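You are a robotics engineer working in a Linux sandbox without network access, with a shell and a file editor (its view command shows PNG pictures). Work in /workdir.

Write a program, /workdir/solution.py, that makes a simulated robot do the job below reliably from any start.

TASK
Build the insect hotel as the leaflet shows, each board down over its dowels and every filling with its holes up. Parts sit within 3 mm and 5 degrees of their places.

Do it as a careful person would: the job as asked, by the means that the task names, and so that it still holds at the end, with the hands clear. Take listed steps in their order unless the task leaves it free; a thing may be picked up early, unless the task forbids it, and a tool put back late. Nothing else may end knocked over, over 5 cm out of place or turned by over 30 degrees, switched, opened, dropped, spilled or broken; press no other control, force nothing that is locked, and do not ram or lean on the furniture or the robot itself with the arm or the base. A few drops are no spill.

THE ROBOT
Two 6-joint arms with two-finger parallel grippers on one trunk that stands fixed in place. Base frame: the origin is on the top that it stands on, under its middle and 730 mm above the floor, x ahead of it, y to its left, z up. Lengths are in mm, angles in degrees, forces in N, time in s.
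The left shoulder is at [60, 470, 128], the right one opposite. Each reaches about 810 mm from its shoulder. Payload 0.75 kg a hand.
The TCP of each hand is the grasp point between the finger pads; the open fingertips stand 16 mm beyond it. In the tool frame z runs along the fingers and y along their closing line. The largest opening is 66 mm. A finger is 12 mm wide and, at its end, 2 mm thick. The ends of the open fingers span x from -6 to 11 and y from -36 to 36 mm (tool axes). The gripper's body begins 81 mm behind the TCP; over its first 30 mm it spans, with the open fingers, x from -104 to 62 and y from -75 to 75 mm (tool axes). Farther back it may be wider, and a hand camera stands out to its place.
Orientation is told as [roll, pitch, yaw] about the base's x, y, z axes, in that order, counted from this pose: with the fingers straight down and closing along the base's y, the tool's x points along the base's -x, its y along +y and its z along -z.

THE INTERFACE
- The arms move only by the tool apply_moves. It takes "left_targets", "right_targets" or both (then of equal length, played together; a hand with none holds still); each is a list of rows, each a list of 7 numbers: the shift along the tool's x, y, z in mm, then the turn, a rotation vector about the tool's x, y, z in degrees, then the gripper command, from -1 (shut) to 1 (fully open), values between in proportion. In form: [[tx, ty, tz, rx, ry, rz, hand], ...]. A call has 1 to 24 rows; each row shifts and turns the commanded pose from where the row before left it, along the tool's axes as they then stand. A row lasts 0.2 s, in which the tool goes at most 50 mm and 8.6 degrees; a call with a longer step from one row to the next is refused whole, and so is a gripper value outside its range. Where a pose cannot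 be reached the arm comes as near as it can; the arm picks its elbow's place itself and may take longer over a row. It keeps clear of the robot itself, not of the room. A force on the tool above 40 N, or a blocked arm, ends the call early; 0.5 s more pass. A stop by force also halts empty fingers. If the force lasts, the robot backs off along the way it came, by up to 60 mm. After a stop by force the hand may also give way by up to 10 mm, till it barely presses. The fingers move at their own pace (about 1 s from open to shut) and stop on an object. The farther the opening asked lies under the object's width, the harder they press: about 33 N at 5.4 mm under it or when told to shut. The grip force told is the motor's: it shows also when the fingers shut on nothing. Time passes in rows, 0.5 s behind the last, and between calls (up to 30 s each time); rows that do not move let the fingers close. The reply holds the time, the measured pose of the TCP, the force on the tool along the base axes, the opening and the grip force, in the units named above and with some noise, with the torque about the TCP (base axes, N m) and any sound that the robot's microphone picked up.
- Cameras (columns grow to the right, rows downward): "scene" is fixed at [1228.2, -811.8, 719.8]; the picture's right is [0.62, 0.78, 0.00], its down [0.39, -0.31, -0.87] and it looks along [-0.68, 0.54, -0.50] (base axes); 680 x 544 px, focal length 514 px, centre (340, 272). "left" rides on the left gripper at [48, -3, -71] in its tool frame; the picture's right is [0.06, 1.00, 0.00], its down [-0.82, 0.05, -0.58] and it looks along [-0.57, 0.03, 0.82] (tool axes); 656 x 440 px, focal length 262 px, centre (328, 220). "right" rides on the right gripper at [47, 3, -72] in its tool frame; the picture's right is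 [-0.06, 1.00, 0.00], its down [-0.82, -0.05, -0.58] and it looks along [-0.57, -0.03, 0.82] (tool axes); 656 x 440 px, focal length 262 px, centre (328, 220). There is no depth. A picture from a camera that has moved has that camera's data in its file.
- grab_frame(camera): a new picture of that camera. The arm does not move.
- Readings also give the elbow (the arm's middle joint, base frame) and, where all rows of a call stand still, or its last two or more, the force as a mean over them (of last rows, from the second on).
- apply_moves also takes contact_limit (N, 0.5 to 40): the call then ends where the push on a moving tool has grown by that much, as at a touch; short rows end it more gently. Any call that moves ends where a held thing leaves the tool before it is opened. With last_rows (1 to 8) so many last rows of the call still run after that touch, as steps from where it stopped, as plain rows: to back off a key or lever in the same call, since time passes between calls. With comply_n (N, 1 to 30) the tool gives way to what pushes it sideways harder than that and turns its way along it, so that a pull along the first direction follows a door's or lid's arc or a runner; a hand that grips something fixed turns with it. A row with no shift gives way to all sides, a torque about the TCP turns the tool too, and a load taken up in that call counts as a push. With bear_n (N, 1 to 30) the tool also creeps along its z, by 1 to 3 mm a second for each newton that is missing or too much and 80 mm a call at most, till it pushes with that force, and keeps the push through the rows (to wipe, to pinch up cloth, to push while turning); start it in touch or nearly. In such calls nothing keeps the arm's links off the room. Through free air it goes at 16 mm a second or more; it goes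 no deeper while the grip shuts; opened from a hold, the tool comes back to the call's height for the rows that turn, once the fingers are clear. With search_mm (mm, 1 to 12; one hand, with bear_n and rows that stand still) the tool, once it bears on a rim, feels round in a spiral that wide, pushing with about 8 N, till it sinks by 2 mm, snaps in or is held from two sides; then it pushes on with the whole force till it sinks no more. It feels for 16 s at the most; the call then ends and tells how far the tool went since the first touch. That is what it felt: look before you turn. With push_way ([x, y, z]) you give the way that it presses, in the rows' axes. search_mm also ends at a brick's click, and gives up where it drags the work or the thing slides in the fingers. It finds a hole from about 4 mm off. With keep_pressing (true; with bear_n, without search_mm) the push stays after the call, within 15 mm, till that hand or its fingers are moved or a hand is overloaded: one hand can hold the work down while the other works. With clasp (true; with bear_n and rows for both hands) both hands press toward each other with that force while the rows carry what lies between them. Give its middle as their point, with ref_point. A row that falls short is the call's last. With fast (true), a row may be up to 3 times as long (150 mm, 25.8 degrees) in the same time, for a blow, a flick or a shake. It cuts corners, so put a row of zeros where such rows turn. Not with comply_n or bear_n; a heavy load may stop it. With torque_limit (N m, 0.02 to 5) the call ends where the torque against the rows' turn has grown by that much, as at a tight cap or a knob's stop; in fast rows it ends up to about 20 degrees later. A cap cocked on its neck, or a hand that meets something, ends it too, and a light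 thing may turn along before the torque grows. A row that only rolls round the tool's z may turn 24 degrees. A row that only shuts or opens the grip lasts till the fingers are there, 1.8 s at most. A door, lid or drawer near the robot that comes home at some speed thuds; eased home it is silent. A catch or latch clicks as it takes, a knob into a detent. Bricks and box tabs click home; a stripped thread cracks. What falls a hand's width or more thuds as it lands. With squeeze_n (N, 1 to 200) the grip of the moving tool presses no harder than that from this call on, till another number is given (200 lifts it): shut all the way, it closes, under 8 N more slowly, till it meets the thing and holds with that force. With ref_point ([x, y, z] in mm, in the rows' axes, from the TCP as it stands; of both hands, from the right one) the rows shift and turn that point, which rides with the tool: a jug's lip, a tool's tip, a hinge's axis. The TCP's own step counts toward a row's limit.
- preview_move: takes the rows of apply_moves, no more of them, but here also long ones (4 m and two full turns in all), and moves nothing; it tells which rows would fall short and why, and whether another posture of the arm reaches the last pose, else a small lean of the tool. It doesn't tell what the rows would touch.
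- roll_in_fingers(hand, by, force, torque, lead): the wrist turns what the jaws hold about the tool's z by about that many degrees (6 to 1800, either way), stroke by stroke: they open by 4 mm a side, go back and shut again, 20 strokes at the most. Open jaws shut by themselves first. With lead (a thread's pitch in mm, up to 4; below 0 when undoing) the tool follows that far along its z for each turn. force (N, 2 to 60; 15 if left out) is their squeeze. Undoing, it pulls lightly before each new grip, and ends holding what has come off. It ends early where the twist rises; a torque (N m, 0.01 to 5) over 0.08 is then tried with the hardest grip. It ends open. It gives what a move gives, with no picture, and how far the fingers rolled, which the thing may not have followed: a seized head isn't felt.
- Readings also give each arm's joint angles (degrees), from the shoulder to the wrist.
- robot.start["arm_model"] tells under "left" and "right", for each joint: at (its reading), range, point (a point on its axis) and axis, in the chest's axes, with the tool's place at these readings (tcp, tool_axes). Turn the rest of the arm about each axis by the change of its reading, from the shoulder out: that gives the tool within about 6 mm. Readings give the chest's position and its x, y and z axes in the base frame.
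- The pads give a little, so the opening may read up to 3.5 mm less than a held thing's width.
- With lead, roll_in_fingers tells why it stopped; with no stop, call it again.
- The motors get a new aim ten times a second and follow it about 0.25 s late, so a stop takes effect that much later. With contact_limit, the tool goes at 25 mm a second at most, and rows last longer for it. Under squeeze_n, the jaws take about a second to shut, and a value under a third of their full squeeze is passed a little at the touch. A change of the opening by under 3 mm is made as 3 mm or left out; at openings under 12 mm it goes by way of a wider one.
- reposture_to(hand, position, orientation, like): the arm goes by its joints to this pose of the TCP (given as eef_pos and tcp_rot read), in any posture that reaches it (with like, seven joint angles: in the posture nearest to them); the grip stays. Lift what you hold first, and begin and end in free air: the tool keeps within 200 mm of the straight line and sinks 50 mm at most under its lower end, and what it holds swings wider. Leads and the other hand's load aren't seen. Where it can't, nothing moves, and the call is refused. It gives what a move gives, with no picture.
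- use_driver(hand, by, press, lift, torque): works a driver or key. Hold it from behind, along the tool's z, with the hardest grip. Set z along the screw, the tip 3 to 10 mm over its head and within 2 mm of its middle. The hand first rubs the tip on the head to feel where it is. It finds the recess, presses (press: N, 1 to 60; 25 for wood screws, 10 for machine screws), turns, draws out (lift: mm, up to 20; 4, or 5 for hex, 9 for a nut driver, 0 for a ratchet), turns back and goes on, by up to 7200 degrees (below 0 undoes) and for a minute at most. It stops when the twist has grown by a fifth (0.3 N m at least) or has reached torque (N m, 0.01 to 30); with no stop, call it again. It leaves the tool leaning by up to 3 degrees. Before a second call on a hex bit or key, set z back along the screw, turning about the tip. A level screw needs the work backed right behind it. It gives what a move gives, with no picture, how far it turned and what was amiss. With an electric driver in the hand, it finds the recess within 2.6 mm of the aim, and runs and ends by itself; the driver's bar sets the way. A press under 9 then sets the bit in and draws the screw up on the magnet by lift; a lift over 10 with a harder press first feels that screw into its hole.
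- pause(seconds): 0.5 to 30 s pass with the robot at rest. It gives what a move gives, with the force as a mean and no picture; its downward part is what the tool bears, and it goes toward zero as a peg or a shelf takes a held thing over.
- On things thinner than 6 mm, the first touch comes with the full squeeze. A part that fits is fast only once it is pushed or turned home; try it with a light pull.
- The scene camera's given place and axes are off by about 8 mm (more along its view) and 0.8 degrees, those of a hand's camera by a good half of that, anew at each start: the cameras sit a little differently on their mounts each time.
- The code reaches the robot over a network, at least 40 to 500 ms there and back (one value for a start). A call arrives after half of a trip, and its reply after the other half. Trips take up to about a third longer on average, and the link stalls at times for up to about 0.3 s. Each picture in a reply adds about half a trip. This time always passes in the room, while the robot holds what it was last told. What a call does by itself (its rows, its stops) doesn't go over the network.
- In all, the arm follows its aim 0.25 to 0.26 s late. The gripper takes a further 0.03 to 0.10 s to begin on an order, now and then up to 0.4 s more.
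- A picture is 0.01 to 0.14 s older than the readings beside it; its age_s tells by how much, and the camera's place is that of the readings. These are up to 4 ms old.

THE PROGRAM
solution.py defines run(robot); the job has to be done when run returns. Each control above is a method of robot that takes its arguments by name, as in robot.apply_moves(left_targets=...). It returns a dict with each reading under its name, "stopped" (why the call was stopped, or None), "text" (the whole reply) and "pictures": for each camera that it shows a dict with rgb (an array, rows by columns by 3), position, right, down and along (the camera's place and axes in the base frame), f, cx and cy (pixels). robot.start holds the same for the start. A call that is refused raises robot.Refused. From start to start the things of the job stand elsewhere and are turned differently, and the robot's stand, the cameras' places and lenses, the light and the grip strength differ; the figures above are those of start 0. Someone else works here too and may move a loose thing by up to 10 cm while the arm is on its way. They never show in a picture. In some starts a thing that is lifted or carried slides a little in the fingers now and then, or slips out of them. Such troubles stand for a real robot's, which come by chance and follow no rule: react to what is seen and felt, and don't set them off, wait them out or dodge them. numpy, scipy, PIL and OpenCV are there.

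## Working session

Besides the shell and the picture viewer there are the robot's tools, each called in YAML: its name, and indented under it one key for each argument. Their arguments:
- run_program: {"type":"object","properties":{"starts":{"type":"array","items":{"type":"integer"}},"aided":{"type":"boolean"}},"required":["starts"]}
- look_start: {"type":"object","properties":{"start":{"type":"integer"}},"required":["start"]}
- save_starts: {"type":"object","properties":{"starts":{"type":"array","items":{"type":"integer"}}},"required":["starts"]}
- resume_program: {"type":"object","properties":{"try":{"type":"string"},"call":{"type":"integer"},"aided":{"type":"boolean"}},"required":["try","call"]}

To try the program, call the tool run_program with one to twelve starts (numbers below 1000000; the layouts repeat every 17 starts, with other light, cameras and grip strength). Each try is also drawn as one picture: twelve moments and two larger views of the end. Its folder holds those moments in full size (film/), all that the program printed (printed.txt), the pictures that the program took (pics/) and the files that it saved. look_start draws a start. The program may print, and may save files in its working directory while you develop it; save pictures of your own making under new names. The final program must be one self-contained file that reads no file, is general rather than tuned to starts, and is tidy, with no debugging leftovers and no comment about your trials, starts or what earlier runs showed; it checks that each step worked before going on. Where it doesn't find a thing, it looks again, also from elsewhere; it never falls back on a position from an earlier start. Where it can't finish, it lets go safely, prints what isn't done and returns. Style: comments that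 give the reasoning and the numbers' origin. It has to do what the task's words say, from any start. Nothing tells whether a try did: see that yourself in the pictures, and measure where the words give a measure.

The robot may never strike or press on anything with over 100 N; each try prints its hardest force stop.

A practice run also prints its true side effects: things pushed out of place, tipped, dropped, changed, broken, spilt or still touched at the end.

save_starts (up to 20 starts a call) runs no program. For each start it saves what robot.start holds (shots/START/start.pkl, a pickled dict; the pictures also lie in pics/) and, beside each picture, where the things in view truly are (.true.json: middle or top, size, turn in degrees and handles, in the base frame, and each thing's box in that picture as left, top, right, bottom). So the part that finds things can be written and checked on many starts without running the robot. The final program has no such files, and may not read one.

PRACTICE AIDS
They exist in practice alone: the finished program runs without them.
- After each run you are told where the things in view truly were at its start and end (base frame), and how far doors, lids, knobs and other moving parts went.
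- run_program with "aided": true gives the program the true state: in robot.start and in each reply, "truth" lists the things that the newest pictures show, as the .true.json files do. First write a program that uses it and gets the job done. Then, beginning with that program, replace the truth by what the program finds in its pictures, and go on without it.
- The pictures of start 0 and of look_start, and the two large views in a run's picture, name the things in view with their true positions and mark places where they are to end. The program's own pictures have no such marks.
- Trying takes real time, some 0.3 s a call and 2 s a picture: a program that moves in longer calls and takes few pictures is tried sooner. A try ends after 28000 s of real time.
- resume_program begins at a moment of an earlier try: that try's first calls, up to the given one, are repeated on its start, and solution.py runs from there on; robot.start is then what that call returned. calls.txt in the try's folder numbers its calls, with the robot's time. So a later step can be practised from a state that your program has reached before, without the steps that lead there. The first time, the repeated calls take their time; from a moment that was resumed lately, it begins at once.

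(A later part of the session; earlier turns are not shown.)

```bash
cd /workdir; cat src/30_vision.py src/35_parts.py
```

```text
# ---------------------------------------------------------------------------------------------
# Seeing: models of the things are fitted to the edges in the hand cameras' pictures
# ---------------------------------------------------------------------------------------------

def tint(rgb):
    """Two colour ratios and a lightly weighted brightness, as logarithms: shade moves only the last."""
    log = np.log(np.asarray(rgb, np.float32) + 6)
    return np.stack([log[..., 0] - log[..., 1], log[..., 1] - log[..., 2], 0.3 * log[..., 1]], -1)


# Typical colours of upward faces; each camera's cast is taken off by way of the bench top.
PAINT = {name: tint(rgb) for name, rgb in {
    'bench': (190, 163, 118), 'mat': (95, 108, 118), 'card': (205, 200, 190), 'back': (128, 82, 60),
    'pine': (220, 190, 135), 'red': (185, 70, 55), 'green': (70, 115, 70), 'block': (200, 150, 93),
    'brick': (195, 104, 72), 'sleeve': (175, 131, 80), 'cane': (135, 115, 68), 'bark': (65, 50, 38),
    'grain': (222, 192, 133), 'finger': (45, 44, 44)}.items()}


def unlike(tints, paint):
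    """Distance from a paint in the colour ratios, in units of their usual scatter."""
    ratios = (PAINT[paint] if isinstance(paint, str) else paint)[:2]
    return norm(tints[..., :2] - ratios, axis=-1) / (0.04 + 0.1 * norm(ratios))


def strokes(a, b, step, least=1):
    """Evenly spaced points of a segment, each with the segment's direction."""
    a, b = np.array(a, float), np.array(b, float)
    n = max(least, round(norm(b - a) / step))
    return [(a + (b - a) * (i + 0.5) / n, unit(b - a)) for i in range(n)]


class Solid:
    """A convex body: its bounding planes, their colours and points along its edges."""

    def __init__(self, points, paint, top=None, step=4.0, least=1):
        hull = ConvexHull(points)
        self.points = hull.points[hull.vertices]
        self.centre = self.points.mean(0)
        self.radius = norm(self.points - self.centre, axis=1).max()
        self.planes = hull.equations[np.unique(hull.equations.round(4), axis=0, return_index=True)[1]]
        self.tints = np.where(abs(self.planes[:, 2:3]) > 0.99, PAINT[top or paint], PAINT[paint])
        edges = []
        for f, corners in enumerate(hull.simplices):
            for k, g in enumerate(hull.neighbors[f]):
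                n1, n2 = hull.equations[[f, g], :3]
                if g > f and n1 @ n2 < 0.9999:
                    edges += [(*s, n1, n2) for s in strokes(*hull.points[np.delete(corners, k)], step, least)]
        self.edges = np.array(edges)


def prism(outline, z0, z1, paint, **options):
    return Solid([(x, y, z) for x, y in outline for z in (z0, z1)], paint, **options)


def rectangle(length, width):
    return np.array([(1, 1), (-1, 1), (-1, -1), (1, -1)]) * [length / 2, width / 2]


def circle(radius, n, centre=(0, 0)):
    a = np.arange(n) * 2 * np.pi / n
    return radius * np.c_[np.cos(a), np.sin(a)] + centre


class Shape:
    """Solids, the middles of holes in a top or bottom, and drawn edges: (point, direction, normal, change of tint)."""

    def __init__(self, solids, drawn=(), holes=()):
        self.solids, self.holes = solids, np.reshape(holes, (-1, 3))
        self.foot = np.array([p for s in solids[:1] for p in s.points if p[2] < 1])
        self.extent = max([norm(s.points, axis=1).max() for s in solids], default=0)
        self.drawn = np.array(drawn).reshape(-1, 4, 3)
        self.edges = np.concatenate([s.edges for s in solids] + [np.zeros((0, 4, 3))])


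class Thing:
    def __init__(self, shape, T, kind=None):
        self.shape, self.T, self.kind = shape, T, kind
        self.faint = False      # set if it is known to be there though it may not show from above


def depth_in(things, points, reach=30):
    """How deep each point lies in the things; negative outside them, and told only within reach."""
    deepest = np.full(len(points), -float(reach))
    for thing in things:
        local = place(inv(thing.T), points)
        for solid in thing.shape.solids:
            near = norm(local - solid.centre, axis=1) < solid.radius + reach
            if near.any():
                depth = -(local[near] @ solid.planes[:, :3].T + solid.planes[:, 3]).max(1)
                deepest[near] = np.maximum(deepest[near], depth)
    return deepest


def sample(image, uv):
    if not len(uv):
        return np.zeros(uv.shape[:-1] + image.shape[2:])
    grid = uv.astype(np.float32).reshape(len(uv), -1, 2)
    found = cv2.remap(image, grid, None, cv2.INTER_LINEAR, borderMode=cv2.BORDER_REPLICATE)
    return found.reshape(uv.shape[:-1] + image.shape[2:])


class View:
    """A picture with the true place of its camera and the part of it that the fingers hide."""

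    def __init__(self, picture, T, balance=0.0):
        self.rgb = np.asarray(picture['rgb'], np.float32)
        self.f, self.c = picture['f'], np.array([picture['cx'], picture['cy']]) - 0.5
        self.T, self.balance = T, balance
        self.hidden = np.zeros(self.rgb.shape[:2], np.uint8)
        # Beyond the bench's edge, things stand against the pale floor and not against wood.
        tints = tint(cv2.blur(self.rgb, (3, 3))) - balance
        pale = (unlike(tints, 'card') < 2.6) & (tints[..., 2] > PAINT['bench'][2] - 0.15)
        self.pale = cv2.dilate(cv2.erode(np.float32(pale), np.ones((3, 3))), np.ones((11, 11)))

    def hide(self, points):
        uv = np.clip(self.project(points)[0], -5000, 5000)
        outline = cv2.convexHull(uv.round().astype(np.int32))
        cv2.fillConvexPoly(self.hidden, outline, 1)
        cv2.polylines(self.hidden, [outline], True, 1, 7)

    def project(self, points):
        q = place(inv(self.T), points)
        return self.c + self.f * q[..., :2] / np.maximum(q[..., 2:], 1.0), q[..., 2]

    def shows(self, uv, depth):
        h, w = self.hidden.shape
        inside = (depth > 12) & (uv > 3).all(-1) & (uv < [w - 4, h - 4]).all(-1)
        at = np.where(inside[..., None], uv, 0).round().astype(int)
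        return inside & (self.hidden[at[..., 1], at[..., 0]] == 0)

    def cast(self, things, uv):
        """Depth and tint that the model predicts at these pixels. The bench is a backdrop that hides nothing."""
        rays = np.c_[(uv - self.c) / self.f, np.ones(len(uv))] @ self.T[:3, :3].T
        depth = np.full(len(uv), 2000.0)
        colour = np.where(sample(self.pale, uv)[:, None] > 0.5, PAINT['card'], PAINT['bench'])
        for thing in things:
            eye, local = place(inv(thing.T), self.T[:3, 3]), rays @ thing.T[:3, :3]
            ways = unit(local)
            for solid in thing.shape.solids:
                to = solid.centre - eye
                near = np.flatnonzero(to @ to - (ways @ to)**2 < solid.radius**2)
                slope = local[near] @ solid.planes[:, :3].T
                t = -(solid.planes[:, :3] @ eye + solid.planes[:, 3]) / np.where(abs(slope) < 1e-9, 1e-9, slope)
                enter = np.where(slope < 0, t, -1e9)
                face, enter = enter.argmax(1), enter.max(1)
                hit = (enter < np.where(slope < 0, 1e9, t).min(1)) & (enter > 0) & (enter < depth[near])
                depth[near[hit]] = enter[hit]
                # The light comes from above: a wall is about a third darker than a top.
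                shade = 0.12 * (solid.planes[face[hit], :3] @ thing.T[2, :3] - 1)
                colour[near[hit]] = solid.tints[face[hit]] + np.outer(shade, Z)
        return depth, colour

    def marks(self, thing, others, faint=False):
        """The thing's edge points that should show, if asked the faint ones too: model point, pixel, normal, change of tint."""
        edges, drawn = thing.shape.edges, thing.shape.drawn
        eye = place(inv(thing.T), self.T[:3, 3])
        least, most = np.sort((unit(eye - edges[:, :1]) * edges[:, 2:]).sum(2)).T
        # The edges of a face that is seen edge-on fall together, and only the nearest of them counts.
        sharp = (edges[:, 2] * edges[:, 3]).sum(1) < 0.6
        edges = edges[np.where(sharp, most > 0.08, (least <= 0) & (most > 0))]
        drawn = drawn[(unit(eye - drawn[:, 0]) * drawn[:, 2]).sum(1) > 0.3]
        both = np.concatenate([edges, drawn])
        uv, depth = self.project(place(thing.T, both[:, 0]))
        keep = np.flatnonzero(self.shows(uv, depth))
        both, uv, depth = both[keep], uv[keep], depth[keep]
        along = unit(self.project(place(thing.T, both[:, 0] + 0.1 * both[:, 1]))[0] - uv)
        across = along[:, ::-1] * [1, -1]
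        far, colour = self.cast([thing, *others], np.concatenate([uv, uv + 1.5 * across, uv - 1.5 * across]))
        colour = colour.reshape(3, -1, 3)
        change = np.where((keep < len(edges))[:, None], colour[1] - colour[2], both[:, 3])
        far = far.reshape(3, -1)
        if faint:
            # Of two like faces, one behind the other, the farther is mostly in shade.
            like = (norm(change, axis=1) < 0.05) & (abs(far[2] - far[1]) > 10)
            change[like] = np.outer(np.sign(far[2] - far[1])[like], 0.05 * Z)
        good = (far[0] > depth - 0.7) & (norm(change, axis=1) > 0.04)
        return both[good, 0], uv[good], across[good], change[good]

    def holes(self, thing, others):
        """For each hole that should show, whether it is darker than the face around it."""
        holes = thing.shape.holes
        facing = unit(place(inv(thing.T), self.T[:3, 3]) - holes)[:, 2] * np.where(holes[:, 2] > 1, 1, -1)
        ring = np.pad(np.r_[circle(1.5, 4), circle(5.3, 8)], ((0, 0), (0, 1)))
        uv, depth = self.project(place(thing.T, holes[:, None] + ring))
        # A hole has to be some pixels across to be told.
        keep = self.shows(uv, depth).all(1) & (5 * facing * self.f / np.maximum(depth[:, 0], 1) > 1.8)
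        if not keep.any():
            return np.zeros(0, bool)
        light = np.sort(sample(self.rgb, uv[keep]).sum(2)[:, :4])[:, 0], sample(self.rgb, uv[keep]).sum(2)[:, 4:]
        free = self.cast(others, uv[keep, 0])[0] > depth[keep, 0] - 1
        return (light[0] < 0.75 * np.median(light[1], 1))[free]

    def edges(self, uv, across, change, reach, doubt):
        """The places on a line across each mark, and how well each is an edge with the expected change of tint.

        Between like colours shade may upset the expectation; there any sharp step counts too, by the share doubt.
        """
        t = np.arange(-reach - 4, reach + 4.01, 0.5)
        line = uv[:, None] + t[None, :, None] * across[:, None]
        along = (across[:, ::-1] * [1, -1])[:, None]
        profile = np.mean([sample(self.rgb, line + k * along) for k in ((-2, -1, 0, 1, 2) if doubt else (-1, 0, 1))], 0)
        tints, light = tint(profile), np.log(profile.sum(2) + 30)
        step = tints[:, 12:-4] - tints[:, 4:-12]
        slope = norm(profile[:, 8:-6] - profile[:, 6:-8], axis=2)
        before, slope, after = slope[:, :-2], slope[:, 1:-1], slope[:, 2:]
        agree = np.clip((unit(step) * unit(change)[:, None]).sum(2), 0, 1)**2
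        size = norm(step, axis=2) / norm(change, axis=1)[:, None] + 1e-6
        size = np.clip(np.minimum(size, 3 / size), 0, 1)
        # A step over 4 px, less the even slope that its surroundings have; wood grain stays under 4 %.
        sharp = abs(2 * (light[:, 12:-4] - light[:, 4:-12]) - (light[:, 16:] - light[:, :-16]))
        alike = np.clip(1.5 - norm(change[:, :2], axis=1, keepdims=True) / 0.2, 0, 1)
        match = np.maximum(agree * size, doubt * alike * np.clip(sharp / 0.04 - 0.5, 0, 1.5))
        places = t[8:-8] + 0.25 * (after - before) / np.maximum(2 * slope - before - after, 1e-3)
        peak = (slope >= before) & (slope >= after)
        return np.where(peak, places, t[8:-8]), peak * np.sqrt(slope) * match

    def seek(self, uv, across, change, radius, doubt=0.0):
        """For each mark, how far across it the best edge lies, and its score; 0.8 is good enough."""
        places, score = self.edges(uv, across, change, radius, doubt)
        score = score * np.exp(-0.5 * (places / radius)**2)
        best = np.arange(len(uv)), score.argmax(1)
        return places[best], score[best]


def credit(score):
    """What an edge is worth as evidence: about 1 for a clear one."""
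    return 1.5 * score / (score + 2)


class Fit:
    """Fits a thing's pose to its edges in some views.

    spread says how far the pose may be off, along and about its own axes. The result is the pose T,
    its information matrix, the number of marks that should show, those found, their share and their worth.
    """

    def __init__(self, thing, views, others, spread, radii=(8, 4, 2.5, 2), prior=None, doubt=0.0):
        others = [o for o in others if o is not thing]
        prior = thing.T if prior is None else prior
        trial, pull = Thing(thing.shape, thing.T), np.diag(1 / np.square(spread))
        self.T, self.info, self.count, self.share, self.worth = thing.T, np.zeros((6, 6)), 0, 0.0, 0.0
        self.found = np.zeros((0, 3))
        for radius in radii:
            found, scores, self.count = [], [], 0
            for view in views:
                points, uv, across, change = view.marks(trial, others, doubt > 0)
                if len(points):
                    t, score = view.seek(uv, across, change, radius, doubt)
                    ok = score > 0.8
                    scores.append(score[ok])
                    found.append((view, points[ok], (uv + t[:, None] * across)[ok], across[ok]))
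                    self.count += len(points)
            if not found:
                return
            for scale in np.array([0.5, 0.25, 0.25]) * radius:
                miss, slopes = (np.concatenate(part) for part in zip(*(self.misses(trial.T, *f) for f in found)))
                # Neighbouring marks share their errors, so each counts as good to 0.6 px only.
                weights = credit(np.concatenate(scores)) / (1 + (miss / scale)**2) / max(0.6, scale)**2
                self.info = slopes.T @ (weights[:, None] * slopes)
                push = slopes.T @ (weights * miss) + pull @ offset(trial.T, prior)
                trial.T = nudged(trial.T, np.linalg.solve(self.info + pull, push))
        self.found = np.concatenate([points for _, points, *_ in found])[abs(miss) < 1.0]
        self.T, self.share = trial.T, len(self.found) / self.count
        self.worth = 0.6**2 * weights.sum() - 0.3 * self.count

    @staticmethod
    def misses(T, view, points, uv, across):
        seen, depth = view.project(place(T, points))
        pulled = np.c_[across * view.f, -(across * (seen - view.c)).sum(1)] / depth[:, None]
        pulled = pulled @ view.T[:3, :3].T @ T[:3, :3]
        return ((uv - seen) * across).sum(1), np.c_[pulled, np.radians(np.cross(points, pulled))]


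# ---------------------------------------------------------------------------------------------
# The kit. Sizes were measured on the parts; each shape has its origin in the middle of its foot.
# The hotel's frame lies under the middle cross board, on the bench, with y towards the gable.
# ---------------------------------------------------------------------------------------------

THICK = 12.0            # of all boards; the dowels stand as high again
MAT = 9.0               # the height of the two mats on which the parts stand
RACK, TRAY = rectangle(256, 286), rectangle(256, 256)
BOARDS = {'side': (131.4, 55, 'pine'), 'cross': (118, 55, 'pine'), 'divider': (52, 55, 'pine'),
          'ceiling': (144, 55, 'red'), 'long roof': (130.2, 64, 'green'), 'short roof': (117.5, 64, 'green')}
# The leaflet's steps 2 to 6, in their order: the places of the boards.
WALLS = [*[('side', flat(x, -6, 90, THICK)) for x in (-66, 66)],
         *[('cross', flat(0, y, 0, THICK)) for y in (-66, 0)],
         *[('divider', flat(0, y, 90, THICK)) for y in (-33, 33)],
         ('ceiling', flat(0, 66, 0, THICK)),
         ('long roof', flat(-41.7, 111.9, 45, THICK)), ('short roof', flat(46.25, 107.35, -45, THICK))]
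# Steps 7 to 10. The four cells are 54 mm square; the log has 2 mm to spare all round in the gable.
FILLINGS = [*[('block', flat(x, x, 0, THICK)) for x in (-33, 33)],
            *[('brick', flat(-33, 33 + y, 0, THICK)) for y in (13.5, -13.5)],
            *[('reeds', flat(33 + x, -33 + y, 0, THICK)) for x in (-13.5, 13.5) for y in (-13.5, 13.5)],
            ('log', flat(0, 102.5, 0, THICK))]
GOALS = WALLS + FILLINGS
BETWEEN = ('cross', 'divider', 'block', 'brick', 'reeds', 'log')       # these go in between walls
BASE = [[(-79.4, -77.8), (79.4, -77.8), (79.4, 69.5), (-79.4, 69.5)],
        [(-79.9, 52), (79.9, 52), (97.6, 69.5), (0, 167.4), (-97.6, 69.5)]]
BASE_OUTLINE = np.array([BASE[0][0], BASE[0][1], *BASE[1][1:], BASE[1][0]])
MIDDLE = np.array([0, 32, 0])       # of the smallest circle round the back board


def dowels(kind, T):
    """A board's two dowels stand 13 mm from its ends."""
    return place(T, np.outer([-1, 1], X) * (BOARDS[kind][0] / 2 - 13))[:, :2]


def dowel(at):
    rings = ((3.1, THICK), (3.1, 21.7), (1.9, 2 * THICK))
    return Solid([(*p, z) for r, z in rings for p in circle(r, 12, at)], 'pine')


def grid(xs, ys, z):
    return [(x, y, z) for x in xs for y in ys]


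SIZES = {kind: np.array([length, THICK, height]) for kind, (length, height, _) in BOARDS.items()}
SIZES.update(block=np.array([53.0, 53, 50]), brick=np.array([53.0, 26, 50]),
             reeds=np.array([26.0, 26, 50]), log=np.array([57.0, 57, 50]))
ROUND = ('reeds', 'log')
SHAPES = {kind: Shape([prism(rectangle(length, THICK), 0, height, paint, step=3)],
                      holes=np.c_[dowels(kind, np.eye(4)), [0, 0]])
          for kind, (length, height, paint) in BOARDS.items()}
SHAPES.update(
    block=Shape([prism(rectangle(53, 53), 0, 50, 'block', step=3)], holes=grid((-16.5, 0, 16.5), (-16.5, 0, 16.5), 50)),
    brick=Shape([prism(rectangle(53, 26), 0, 50, 'brick', step=3)], holes=grid((-18.2, -6.1, 6.1, 18.2), (-5.5, 5.5), 50)),
    reeds=Shape([prism(circle(13, 20), 0, 50, 'sleeve', top='cane', step=3)]),
    # The log's bark is 2 mm thick, so its bright top is a little smaller than the log.
    log=Shape([Solid([(*p, z) for r, z in ((28.5, 0.7), (28.5, 47.5), (26.3, 50)) for p in circle(r, 32)],
                     'bark', 'grain', 3.5)], holes=[(0, 0, 50)]))


def drilled(kind, radii):
    """A filling with the rims of its holes, which show from near by."""
    shape = SHAPES[kind]
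    holes = [50 * Z] if kind in ROUND else shape.holes
    return Shape(shape.solids, [(hole + radius * np.r_[way, 0], np.cross(Z, np.r_[way, 0]), Z, (0.05, 0.1, -0.4))
                                for hole, radius in zip(holes, radii) for way in circle(1, 8)], shape.holes)


def shaded(kind):
    """A board in the fingers: the hand's shade makes its top darker than its sides.

    Its short edges tell how it has swung, so they get as many marks as the long ones.
    """
    length, height, paint = BOARDS[kind]
    solid = prism(rectangle(length, THICK), 0, height, paint, step=5, least=10)
    solid.tints = solid.tints - np.outer(solid.planes[:, 2] > 0.5, 0.18 * Z)
    return Shape([solid])


DRILLED = dict(block=drilled('block', [3, 4, 3, 4, 4, 4, 3, 4, 3]), brick=drilled('brick', [2.7] * 8),
               reeds=drilled('reeds', [3]), log=drilled('log', [3.7]))
IN_HAND = {kind: shaded(kind) for kind in BOARDS} | DRILLED
# In its cell the outline of a block or brick is not to be told from the rims of the walls, but its holes are.
BUILT_IN = SHAPES | DRILLED | {kind: Shape([], DRILLED[kind].drawn) for kind in ('block', 'brick')}


def moved(solid, T):
    copy = Solid.__new__(Solid)
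    copy.points, copy.centre = place(T, solid.points), place(T, solid.centre)
    copy.radius, copy.tints = solid.radius, solid.tints
    normals = solid.planes[:, :3] @ T[:3, :3].T
    copy.planes = np.c_[normals, solid.planes[:, 3] - normals @ T[:3, 3]]
    copy.edges = solid.edges @ T[:3, :3].T + np.outer([1, 0, 0, 0], T[:3, 3])
    return copy


def bare_dowels(built):
    return [at for kind, T in WALLS[len(built):] for at in dowels(kind, T)]


def hotel_shape(built):
    """The back board with the parts that are built in, and the dowels that are still bare."""
    solids = [prism(outline, 0, THICK, 'back') for outline in BASE]
    solids += [moved(solid, part.T) for part in built for solid in part.shape.solids]
    return Shape(solids + [dowel(at) for at in bare_dowels(built)])


BARE = hotel_shape([])
# The leaflet is a 420 x 300 mm card that leans back by 30 degrees on two gussets, over a flap on the bench.
LEAN = rot('Y', -30) @ Z
CARD = [y * Y + h * LEAN + t * (rot('Y', -30) @ X) for y in (-210, 210) for h in (0, 300) for t in (0, -3)]
FOOTPRINT = rectangle(190, 420) - [95, 0]
GUSSETS = [p + y * Y for p in (-3 * X, -180 * X, 234 * LEAN) for y in (-127, 127)]
LEAFLET = Shape([Solid(CARD, 'card', step=10), Solid(GUSSETS, 'card', step=50), prism(FOOTPRINT, 0, 2, 'card', step=50)])

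# A finger, with y counted from its inner face: the three straight edges that its camera sees
# against the room, and two hulls that cover all of it.
FINGER_EDGES = [[(8.33, 2.19, 16.73), (16.85, 17.83, -22.92)], [(-1.43, 0, 16.68), (8.22, 0, 16.56)],
                [(-18.04, 4.25, -33.96), (-1.33, 0, 16.86)]]
FINGER_HULLS = [[(8.3, 0, 16.7), (8.3, 2.2, 16.7), (-1.4, 0, 16.8), (-1.4, 2.2, 16.8), (20, 4.4, -39),
                 (20, 23.5, -37), (-23.5, 5.5, -50), (-20, 24, -50)],
                [(20, 4.4, -39), (23, 28, -40), (21, 34, -52), (12, 95, -56), (-40, 95, -50), (-40, 5.5, -56)]]


def both_fingers(points, gap):
    return [(np.array(points) + gap / 2 * Y) * (1, side, 1) for side in (1, -1)]


def finger_edges(gap):
    drawn = []
    for edge in FINGER_EDGES:
        for side, ends in zip((1, -1), both_fingers(edge, gap)):
            drawn += [(p, d, unit(MOUNT['left'][:3, 3] - p), side * np.array([0.05, 0.08, 0.3]))
                      for p, d in strokes(*ends, 2.0)]
    return Shape([], drawn)


class Stance:
    """A way in which a part rests: the patch of it that shows from above, and the poses that look so."""

    def __init__(self, kind, R):
        size, solid = SIZES[kind], SHAPES[kind].solids[0]
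        length, width, height = abs(R @ size)
        self.kind, self.upright = kind, R[2, 2] > 0.5
        self.outline, self.height, self.period = rectangle(length, width), height, 180
        self.tint = solid.tints[(solid.planes[:, :3] @ R[2]).argmax()]
        if kind in ROUND and self.upright:
            self.outline, self.period = circle(length / 2, 12), 1
        elif kind in ROUND:
            self.height = height / 2
        rest = pose(height / 2 * Z - R @ (size[2] / 2 * Z), R)
        if self.upright:
            self.rests = [rest, pose(height * Z, rot('X', 180))]
        else:
            self.rests = [flat(0, 0, yaw) @ rest for yaw in range(0, 360, 90 if abs(length - width) < 5 else 180)]


def flips(kind):
    """The poses, in a part's own frame, at which it looks nearly the same but for its holes."""
    size, turns = SIZES[kind], [rot('X', 180), *(rot(axis, angle) for axis in 'XY' for angle in (90, -90))]
    middle = pose(size[2] / 2 * Z)
    return [middle @ pose(R=R) @ inv(middle) for R in turns if abs(abs(R @ size) - size).max() < 4]


STANCES = [Stance(kind, R) for kind, size in SIZES.items()
           for R in [np.eye(3), rot('YZ', (90, 90)), rot('Y', 90)][:2 if size[0] == size[1] else 3]]
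```

```bash
cd /workdir; cat src/40_find.py
```

```text
# ---------------------------------------------------------------------------------------------
# Finding things anywhere: the pictures are laid flat at the height of a thing's top, where that
# top has its true outline and the same place in all of them.
# ---------------------------------------------------------------------------------------------

class Plan:
    """A square patch of the bench as a grid; columns run along x and rows along y."""

    def __init__(self, centre, span, cell):
        self.cell, self.corner = cell, np.array(centre[:2], float) - span
        steps = np.arange(0, 2 * span, cell)
        self.xy = np.dstack(np.meshgrid(steps, steps)) + self.corner

    def tints(self, view, z):
        uv, depth = view.project(np.dstack([self.xy, np.full(self.xy.shape[:2], z)]))
        return tint(sample(view.rgb, uv)) - np.float32(view.balance), view.shows(uv, depth)

    def cells(self, xy):
        return (np.asarray(xy)[..., :2] - self.corner) / self.cell


def colour_cast(view, centre):
    """The commonest colour around the work, nearest to that of wood, is the bench's."""
    tints, seen = Plan(centre, 350, 4).tints(view, 0)
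    tints, mode = tints[seen], PAINT['bench']
    for width in [0.12] * 4 + [0.04] * 8:
        weights = np.exp(-0.5 * (norm(tints[:, :2] - mode[:2], axis=1) / width)**2) + 1e-12
        mode = np.average(tints, 0, weights)
    return mode - PAINT['bench']


def evidence(plan, views, stance, ground):
    """Maps of how surely each cell has the colour of this top, and an edge of it facing each of 16 ways."""
    paint, z, inside, edges, count = stance.tint, ground + stance.height, 0, 0, 0.5
    # A flat top is lit better than what lies beside it; the other tops are darker than the bench.
    light = 20 if stance.kind not in ROUND or paint[2] > PAINT['bench'][2] else -10
    ways = circle(1, 16).astype(np.float32)
    for view in views:
        tints, seen = plan.tints(view, z)
        seen = cv2.erode(seen.astype(np.uint8), np.ones((3, 3))).astype(np.float32)
        distance = unlike(cv2.GaussianBlur(tints, (0, 0), 0.7), paint)
        field = cv2.GaussianBlur(light * tints[..., 2] - np.minimum(distance, 4), (0, 0), 0.8)
        slope = np.dstack([cv2.Sobel(field, cv2.CV_32F, *d) for d in ((1, 0), (0, 1))]) / -8
        size = norm(slope, axis=2, keepdims=True) + 1e-6
        edges = edges + seen[..., None] * np.minimum(size / 0.3, 1) * np.maximum(slope @ ways.T / size, 0)**6
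        inside = inside + seen * np.exp(-0.5 * (distance / 1.5)**2)
        count = count + seen
    return inside / count, np.moveaxis(edges / count[..., None], 2, 0).copy()


def spot(plan, maps, stance, most):
    """The best matches of a stance's outline in the maps: (score, x, y, yaw)."""
    pad = int(norm(stance.outline, axis=1).max() / plan.cell) + 2
    inside, edges = np.pad(maps[0], pad), np.pad(maps[1], ((0, 0), (pad, pad), (pad, pad)))
    n = len(plan.xy)

    def read(image, point):
        column, row = np.round(point[:2] / plan.cell).astype(int) + pad
        return image[row:row + n, column:column + n]

    corners = np.c_[stance.outline, np.zeros(len(stance.outline))]
    sides = list(zip(corners, np.roll(corners, -1, 0)))
    best, best_yaw = np.zeros((n, n)), np.zeros((n, n))
    for yaw in np.arange(0, stance.period, 100 / pad):
        R, rim, fill = rot('z', yaw), 0, 0
        for a, b in sides:
            # All sides weigh alike, so that a board's short ends tell its length.
            marks = strokes(R @ a, R @ b, max(norm(b - a) / 6, 5))
            facing = edges[round((bearing(marks[0][1]) - 90) / 22.5) % 16]
            rim = rim + sum(read(facing, p) for p, _ in marks) / len(marks)
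            fill = fill + read(inside, R @ (0.35 * a + 0.35 * b)) + read(inside, R @ (0.45 * a + 0.1 * b))
        score = rim * fill / (2 * len(sides)**2)
        best_yaw[score > best] = yaw
        best = np.maximum(best, score)
    peaks = np.argwhere((best == cv2.dilate(best, np.ones((7, 7)))) & (best > 0.04))
    found = [(best[r, c], *plan.xy[r, c], best_yaw[r, c]) for r, c in peaks]
    return sorted(found, reverse=True)[:most]


def stamped(plan, votes, outline, yaws):
    """The poses, best first, at which an outline has the most votes inside and the fewest around it."""
    outline = np.pad(outline, ((0, 0), (0, 1)))
    middle, found = outline.mean(0), []
    half = int(norm(outline - middle, axis=1).max() / plan.cell) + 5
    for yaw in yaws:
        R, stamp = rot('z', yaw), np.zeros((2 * half + 1,) * 2, np.uint8)
        cv2.fillPoly(stamp, [(((outline - middle) @ R.T)[:, :2] / plan.cell + half).round().astype(np.int32)], 1)
        score = cv2.filter2D(votes, -1, 2.0 * stamp - cv2.dilate(stamp, np.ones((9, 9))), borderType=cv2.BORDER_CONSTANT)
        row, column = np.unravel_index(score.argmax(), score.shape)
        found.append((score.max(), flat(*plan.xy[row, column] - (R @ middle)[:2], yaw)))
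    peaks = [f for i, f in enumerate(found) if f[0] >= max(found[i - 1][0], found[(i + 1) % len(found)][0])]
    return [T for _, T in sorted(peaks, key=lambda f: -f[0])]


def find_base(view, centre):
    """The back board in a single picture whose camera may be some degrees off."""
    plan = Plan(centre, 330, 5)
    tints, seen = plan.tints(view, THICK)
    # Seen at a slant its gloss makes it paler, but it stays redder and darker than the bench.
    brown = (unlike(tints, PAINT['bench'] + [0.17, 0.03, 0]) < 1.5) & (tints[..., 2] < PAINT['bench'][2] - 0.04)
    fits = [Fit(Thing(BARE, T), [view], [], (30, 30, 30, 4, 4, 8), (14, 10, 6, 4, 2.5, 2))
            for T in stamped(plan, np.where(seen, 2.0 * brown - 1, -0.2), BASE_OUTLINE, range(0, 360, 6))[:5]]
    return max(fits, key=lambda fit: fit.share * min(fit.count, 300))


def mat_votes(plan, views):
    """For each cell, from -1 where it shows the bench to 1 where it shows a blue-grey mat."""
    blue = bench = 0
    for view in views:
        tints, seen = plan.tints(view, MAT)
        blue = blue + (seen & (unlike(tints, 'mat') < 2.2) & (tints[..., 2] < PAINT['bench'][2]))
        bench = bench + (seen & (unlike(tints, 'bench') < 1.5))
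    return (2 * blue - bench) / np.maximum(2 * blue + bench, 1)


def spot_mats(views, centre):
    """Roughly where the two mats lie, from the robot's right to its left."""
    plan = Plan(centre, 560, 5)
    share = np.maximum(mat_votes(plan, views), 0)
    for view in views:
        # The boards hide much of their mat, so the green of the roof boards counts for it too.
        tints, seen = plan.tints(view, 40)
        share += 3 / len(views) * (seen & (unlike(tints, 'green') < 2.2))
    share = cv2.GaussianBlur(share, (0, 0), 20)
    share[norm(plan.xy - centre[:2], axis=2) > 450] = 0
    places = []
    for _ in range(2):
        places.append(np.r_[plan.xy[np.unravel_index(share.argmax(), share.shape)], 0])
        share[norm(plan.xy - places[-1][:2], axis=2) < 350] = -1
    return sorted(places, key=lambda p: p[1])


def find_mat(views, centre, outline):
    plan = Plan(centre, 300, 4)
    mat = Thing(Shape([prism(outline, 0, MAT, 'mat', step=8)]),
                stamped(plan, mat_votes(plan, views), outline, range(0, 180, 3))[0], 'mat')
    fit = Fit(mat, views, [], (6, 6, 0.1, 0.01, 0.01, 3), (10, 6, 4))
    mat.T = fit.T
    return mat if fit.share > 0.15 else None


def fit_fingers(picture, mount, gap):
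    """How the camera truly sits on the tool, from the outline of the fingers."""
    high = pose(1000 * Z)
    view, fingers = View(picture, high @ mount), Thing(finger_edges(gap), high)
    points, _, across, change = view.marks(fingers, [])
    light = cv2.GaussianBlur(tint(view.rgb)[..., 2], (0, 0), 2.5)
    slope = np.dstack([cv2.Sobel(light, cv2.CV_32F, *d) for d in ((1, 0), (0, 1))])
    sideways = np.arange(-10, 10.1, 0.8)
    shifts = np.stack(np.meshgrid(sideways, sideways, np.arange(-20, 21, 2)), -1).reshape(-1, 3) @ mount[:3, :3].T
    uv = view.project(place(high, points) + shifts[:, None])[0]
    score = np.clip((sample(slope, uv) * across).sum(2) * np.sign(change[:, 2]), -0.15, 0.15).mean(1)
    fingers.T = shifted(high, shifts[score.argmax()])
    fit = Fit(fingers, [view], [], (5, 5, 5, 0.4, 0.4, 0.4), (6, 4, 2.5), prior=high)
    fit.T = inv(view.T) @ fit.T
    return fit


def whitener(info, shift, angle):
    """Scales a twist to units of its error, given a fit's information and what the model leaves out."""
    covariance = inv(info + 1e-4 * np.eye(6)) + np.diag(np.repeat([shift, angle], 3)**2)
    return inv(np.linalg.cholesky(covariance))


def calibrate(arms, sightings, hotel):
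    """Sets the arms' joint offsets and camera mounts so that all sightings of the hotel agree.

    A sighting is (arm, joint readings, the hotel's pose in the camera's frame, information).
    Returns the hotel's pose.
    """
    scales = [whitener(info, 0.5, 0.12) for *_, info in sightings]
    finger_scales = [whitener(arm.fingers.info, 0.1, 0.02) for arm in arms]

    def unpack(x):
        for arm, part in zip(arms, x[3:].reshape(-1, 12)):
            arm.offsets, arm.mount = part[:6], nudged(MOUNT[arm.side], part[6:])
        return flat(*x[:3])

    def misfits(x):
        T = unpack(x)
        rows = [scale @ offset(seen, inv(arm.pose_at(q) @ arm.mount) @ T)
                for (arm, q, seen, _), scale in zip(sightings, scales)]
        rows += [scale @ offset(arm.fingers.T, inv(arm.mount)) for arm, scale in zip(arms, finger_scales)]
        # The readings are some degrees off, the mounts some millimetres and tenths of a degree.
        return np.r_[np.ravel(rows), (x[3:].reshape(-1, 12) / ([2] * 6 + [2.6, 2.6, 5] + [0.35] * 3)).ravel()]

    x = np.r_[hotel[:2, 3], bearing(hotel[:, 0]),
              np.ravel([np.r_[arm.offsets, offset(MOUNT[arm.side], arm.mount)] for arm in arms])]
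    best = least_squares(misfits, x, loss='soft_l1', f_scale=2, max_nfev=25).x
    if abs(best[3:].reshape(-1, 12)[:, :6]).max() > 12:
        unpack(x)
        raise Trouble('the views of the back board do not agree')
    return unpack(best)


def overlap(a, b):
    """How far two things reach into each other."""
    def core(thing):
        solid = thing.shape.solids[0]
        return place(thing.T, np.concatenate([solid.centre + k * (solid.edges[::3, 0] - solid.centre) for k in (0.5, 1)]))
    if norm(a.T[:2, 3] - b.T[:2, 3]) > a.shape.extent + b.shape.extent:
        return -100.0
    return max(depth_in([a], core(b)).max(), depth_in([b], core(a)).max())


def leeway(T, shift, lean, yaw):
    """How far a thing at rest may be off, told in its own axes, whichever way up it is."""
    return np.r_[abs(T[:3, :3].T)**2 @ (shift, shift, 0.75 * shift), abs(T[:3, :3].T)**2 @ (lean, lean, yaw)]


def hole_worth(thing, views, others):
    """How well a part's holes show where they should. From afar they are easily missed, so one outweighs three."""
    dark = np.concatenate([view.holes(thing, others) for view in views])
    return 13 * dark.sum() - 3 * len(dark)


class Reading:
    """One explanation of what stands at a place, judged in each picture by its edges and its holes."""

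    def __init__(self, kind, T, views, others):
        self.thing = thing = Thing(SHAPES[kind], T, kind)
        lean = 1.5 if kind in BOARDS else 5
        thing.T = Fit(thing, views, others, leeway(T, 4, lean, 4), (5, 3, 2)).T
        # The cameras' places are a little off, each in its own way.
        fits = [Fit(thing, [view], others, (1, 1, 1, 0.3, 0.3, 0.3), (3, 2)) for view in views]
        found = np.concatenate([fit.found for fit in fits])
        self.count = sum(fit.count for fit in fits)
        self.share = len(found) / max(self.count, 1)
        self.holes = hole_worth(thing, views, others)
        self.worth = 2 * len(found) - self.count + self.holes
        # Boards of a kind differ in nothing but their length, so both ends have to show.
        self.whole = all((found[:, 0] * end > 0.45 * SIZES[kind][0]).sum() > 3 for end in (1, -1)) or kind not in BOARDS
        foot = place(thing.T, thing.shape.solids[0].points)[:, 2].min()
        self.good = self.share > 0.6 and self.count > 25 and self.whole and -11 < foot < MAT + 10


def righted(reading, views, others):
    """The same reading turned over, if the holes then tell clearly better."""
    thing = reading.thing
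    if reading.share < 0.35 or not len(thing.shape.holes):
        return reading
    options = [Reading(thing.kind, thing.T @ flip, views, others) for flip in flips(thing.kind) if reading.holes < 60]
    options = [option for option in options if option.holes > reading.holes + 4 and option.share > reading.share - 0.2]
    return max(options, key=lambda option: option.worth + option.holes, default=reading)


def readings(stance, T, views, others):
    """The best explanation by a stance: any way round, and if need be leaning, as on a mat's edge."""
    options = [Reading(stance.kind, T @ stance.rests[0], views, others)]
    if stance.upright and stance.kind not in BOARDS and 0.3 < options[0].share < 0.85:
        options += [Reading(stance.kind, twisted(T, np.r_[0, 0, 0, T[:3, :2] @ way], place(T, stance.height * Z)), views, others)
                    for way in circle(14, 4)]
    return righted(max(options, key=lambda reading: reading.worth), views, others)


def survey(views, wanted, known, centre, span, stances=STANCES):
    """Finds up to wanted[kind] parts of each kind that are not among the known things."""
    plan, maps, guesses = Plan(centre, span, 2), {}, []
    mats = [thing for thing in known if thing.kind == 'mat']
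    solid = [thing for thing in known if thing.kind != 'mat']
    for stance in stances:
        for ground in (0, MAT) if wanted.get(stance.kind) else ():
            key = tuple(stance.tint), ground + stance.height
            if key not in maps:
                maps[key] = evidence(plan, views, stance, ground)
            for score, x, y, yaw in spot(plan, maps[key], stance, 24):
                on_mat = depth_in(mats, [(x, y, MAT / 2)])[0] > 0 or depth_in(mats, place(
                    flat(x, y, yaw), np.c_[stance.outline, [MAT / 2] * len(stance.outline)])).mean() > 0
                if not mats or on_mat == (ground > 0):
                    T = flat(x, y, yaw, ground)
                    guesses.append((score, stance, T, Thing(SHAPES[stance.kind], T @ stance.rests[0])))
    guesses = [g for g in sorted(guesses, key=lambda g: -g[0]) if all(overlap(g[3], thing) < 6 for thing in solid)]
    found, patience = [], 30
    while guesses and patience:
        # The best guess competes with those that would take its place.
        first = guesses[0]
        rivals = [g for g in guesses if g[0] > 0.5 * first[0] and overlap(g[3], first[3]) > 4][:5]
        guesses = [g for g in guesses[1:] if all(g is not rival for rival in rivals)]
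        options = [readings(stance, T, views, found + known) for _, stance, T, _ in rivals]
        options = [r for r in options if r.good and all(overlap(r.thing, other) < 2.5 for other in found + solid)]
        if options:
            # Where the pictures leave it open, a part is taken to stand upright.
            reading = max(options, key=lambda r: r.worth + 0.15 * r.count * r.thing.T[2, 2])
            found.append(reading.thing)
            reading.thing.score = (first[0], reading.share, reading.count, reading.worth)
            guesses = [g for g in guesses if overlap(g[3], reading.thing) < 4]
        patience -= not options
        if all(sum(thing.kind == kind for thing in found) >= n for kind, n in wanted.items()):
            break
    return found


def find_leaflet(views, guess, span, swing):
    """The pose, so near to a guess, at which the leaflet's outline has white inside and wood outside; and its score."""
    rims = []
    for way, depth in ((LEAN, 300), (-X, 190)):
        rims += [(y * Y + h * way, way * np.sign(1 - 2 * bool(h))) for y in np.linspace(-190, 190, 8) for h in (0, depth)]
        rims += [(y * Y + h * way, -np.sign(y) * Y) for y in (-210, 210) for h in np.arange(20, depth, 45)]
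    points, inward = np.swapaxes(rims, 0, 1)
    maps = []
    for view in views:
        tints = cv2.GaussianBlur(tint(view.rgb), (0, 0), 1) - view.balance
        white = (unlike(tints, 'card') < 2.2) & (tints[..., 2] > PAINT['bench'][2] - 0.15)
        maps.append([cv2.GaussianBlur(np.float32(mask), (0, 0), 1.2) for mask in (white, unlike(tints, 'bench') < 1.5)])
    T = guess
    for reach, cell, angle, step, gap in ((span, 12, swing, 3, 15), (15, 3, 3, 1, 6 + span / 50)):
        spots, found = np.pad(Plan(T[:2, 3], reach, cell).xy.reshape(-1, 1, 2), ((0, 0), (0, 0), (0, 1))), []
        for yaw in bearing(T[:, 0]) + np.arange(-angle, angle + 0.1, step):
            # Where the pictures tell nothing, the guess holds.
            score = -(norm(spots[:, 0] - guess[:3, 3], axis=1) + 3 * abs(wrap(yaw - bearing(guess[:, 0])))) * 5 / span
            for view, (white, wood) in zip(views, maps):
                (inner, depth), (outer, _) = (view.project(spots + place(flat(0, 0, yaw), points + k * inward)) for k in (gap, -gap))
                votes = sample(white, inner) * sample(wood, outer) - 0.5 * sample(wood, inner)
                score = score + (votes * view.shows(inner, depth)).sum(1)
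            found.append((score.max(), flat(*spots[score.argmax(), 0, :2], yaw)))
        score, T = max(found, key=lambda f: f[0])
    return T, score


def scan(thing, views, others, spread, wide, doubt):
    """The best few of many poses around a thing's own, each drawn to the edges next to it.

    To be quick, the marks are taken to move in proportion to the twist.
    """
    reach, rows = 40, []
    for view in views:
        points, uv, across, change = view.marks(thing, others, doubt > 0)
        if len(points):
            rows.append((Fit.misses(thing.T, view, points, uv, across)[1], *view.edges(uv, across, change, reach, doubt)))
    if not rows:
        return []
    slopes, places, score = map(np.concatenate, zip(*rows))
    marks, random, pull = np.arange(len(slopes)), np.random.default_rng(0), np.diag(0.6**2 / np.square(spread))
    twists = random.normal(size=(200, 6)) * np.geomspace(0.5, wide, 200)[:, None] * spread
    for radius in (8, 8, 4, 4, 2, 2, 1):
        near = np.arange(-2 * radius, 2 * radius + 1)
        windows = np.lib.stride_tricks.sliding_window_view(np.pad(score, ((0, 0), (2 * radius,) * 2)), len(near), 1)
        windows = windows * np.exp(-0.125 * (near / radius)**2)
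        moves = twists @ slopes.T
        at = np.clip(2 * (moves + reach), 0, 4 * reach).round().astype(int)
        found = credit(windows.max(2)[marks, at])
        miss = places[marks, np.clip(at + near[windows.argmax(2)[marks, at]], 0, 4 * reach)] - moves
        weights = found / (1 + (2 * miss / radius)**2)
        info = np.einsum('kn,nij->kij', weights, slopes[:, :, None] * slopes[:, None], optimize=True) + pull
        twists += np.linalg.solve(info, ((weights * miss) @ slopes - twists @ pull)[..., None])[..., 0]
    worth, best = weights.sum(1) - surprise(twists, spread), []
    while len(best) < 2 and np.isfinite(worth.max()):
        best.append(twists[worth.argmax()])
        worth[abs((twists - best[-1]) @ slopes.T).max(1) < 4] = -np.inf
    return [nudged(thing.T, twist) for twist in best]


def surprise(twists, spread):
    """How many marks it takes to believe that a thing has moved so."""
    return 1.5 * np.log(1 + np.square(twists / np.array(spread)).sum(-1))


def refit(thing, views, others, spread, wide=3, doubt=0.0):
    """Fits a thing near to where it is expected, without being caught by the first edges that it meets."""
    others = [o for o in others if o is not thing]
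    fits = [Fit(Thing(thing.shape, T), views, others, spread, (4, 2.5, 2), doubt=doubt)
            for T in [thing.T, *scan(thing, views, others, spread, wide, doubt)]]
    return max(fits, key=lambda fit: fit.worth - surprise(offset(thing.T, fit.T), spread))


def hunt(thing, view, others):
    """Fits a large thing that may have been pushed some way across the bench."""
    others = [o for o in others if o is not thing]
    tints = cv2.GaussianBlur(tint(view.rgb), (0, 0), 2)
    shifts = np.pad(Plan((0, 0), 130, 5).xy.reshape(-1, 1, 2), ((0, 0), (0, 0), (0, 1)))
    found = []
    for yaw in range(-60, 61, 4):
        T = twisted(thing.T, np.r_[0, 0, 0, 0, 0, yaw], place(thing.T, thing.shape.solids[0].centre))
        points, _, across, change = (part[::3] for part in view.marks(Thing(thing.shape, T), []))
        uv, depth = view.project(place(T, points) + shifts)
        if len(points):
            step = ((sample(tints, uv + 3 * across) - sample(tints, uv - 3 * across)) * unit(change)).sum(2)
            score = (np.clip(step, -0.15, 0.15) * view.shows(uv, depth)).sum(1)
            found.append((score.max(), shifted(T, shifts[score.argmax(), 0])))
    guesses = [thing.T] + [T for _, T in sorted(found, key=lambda f: -f[0])[:4]]
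    fits = [Fit(Thing(thing.shape, T), [view], others, (8, 8, 3, 0.7, 0.7, 4), (10, 6, 3, 2)) for T in guesses]
    return max(fits, key=lambda fit: fit.share * min(fit.count, 150))
```

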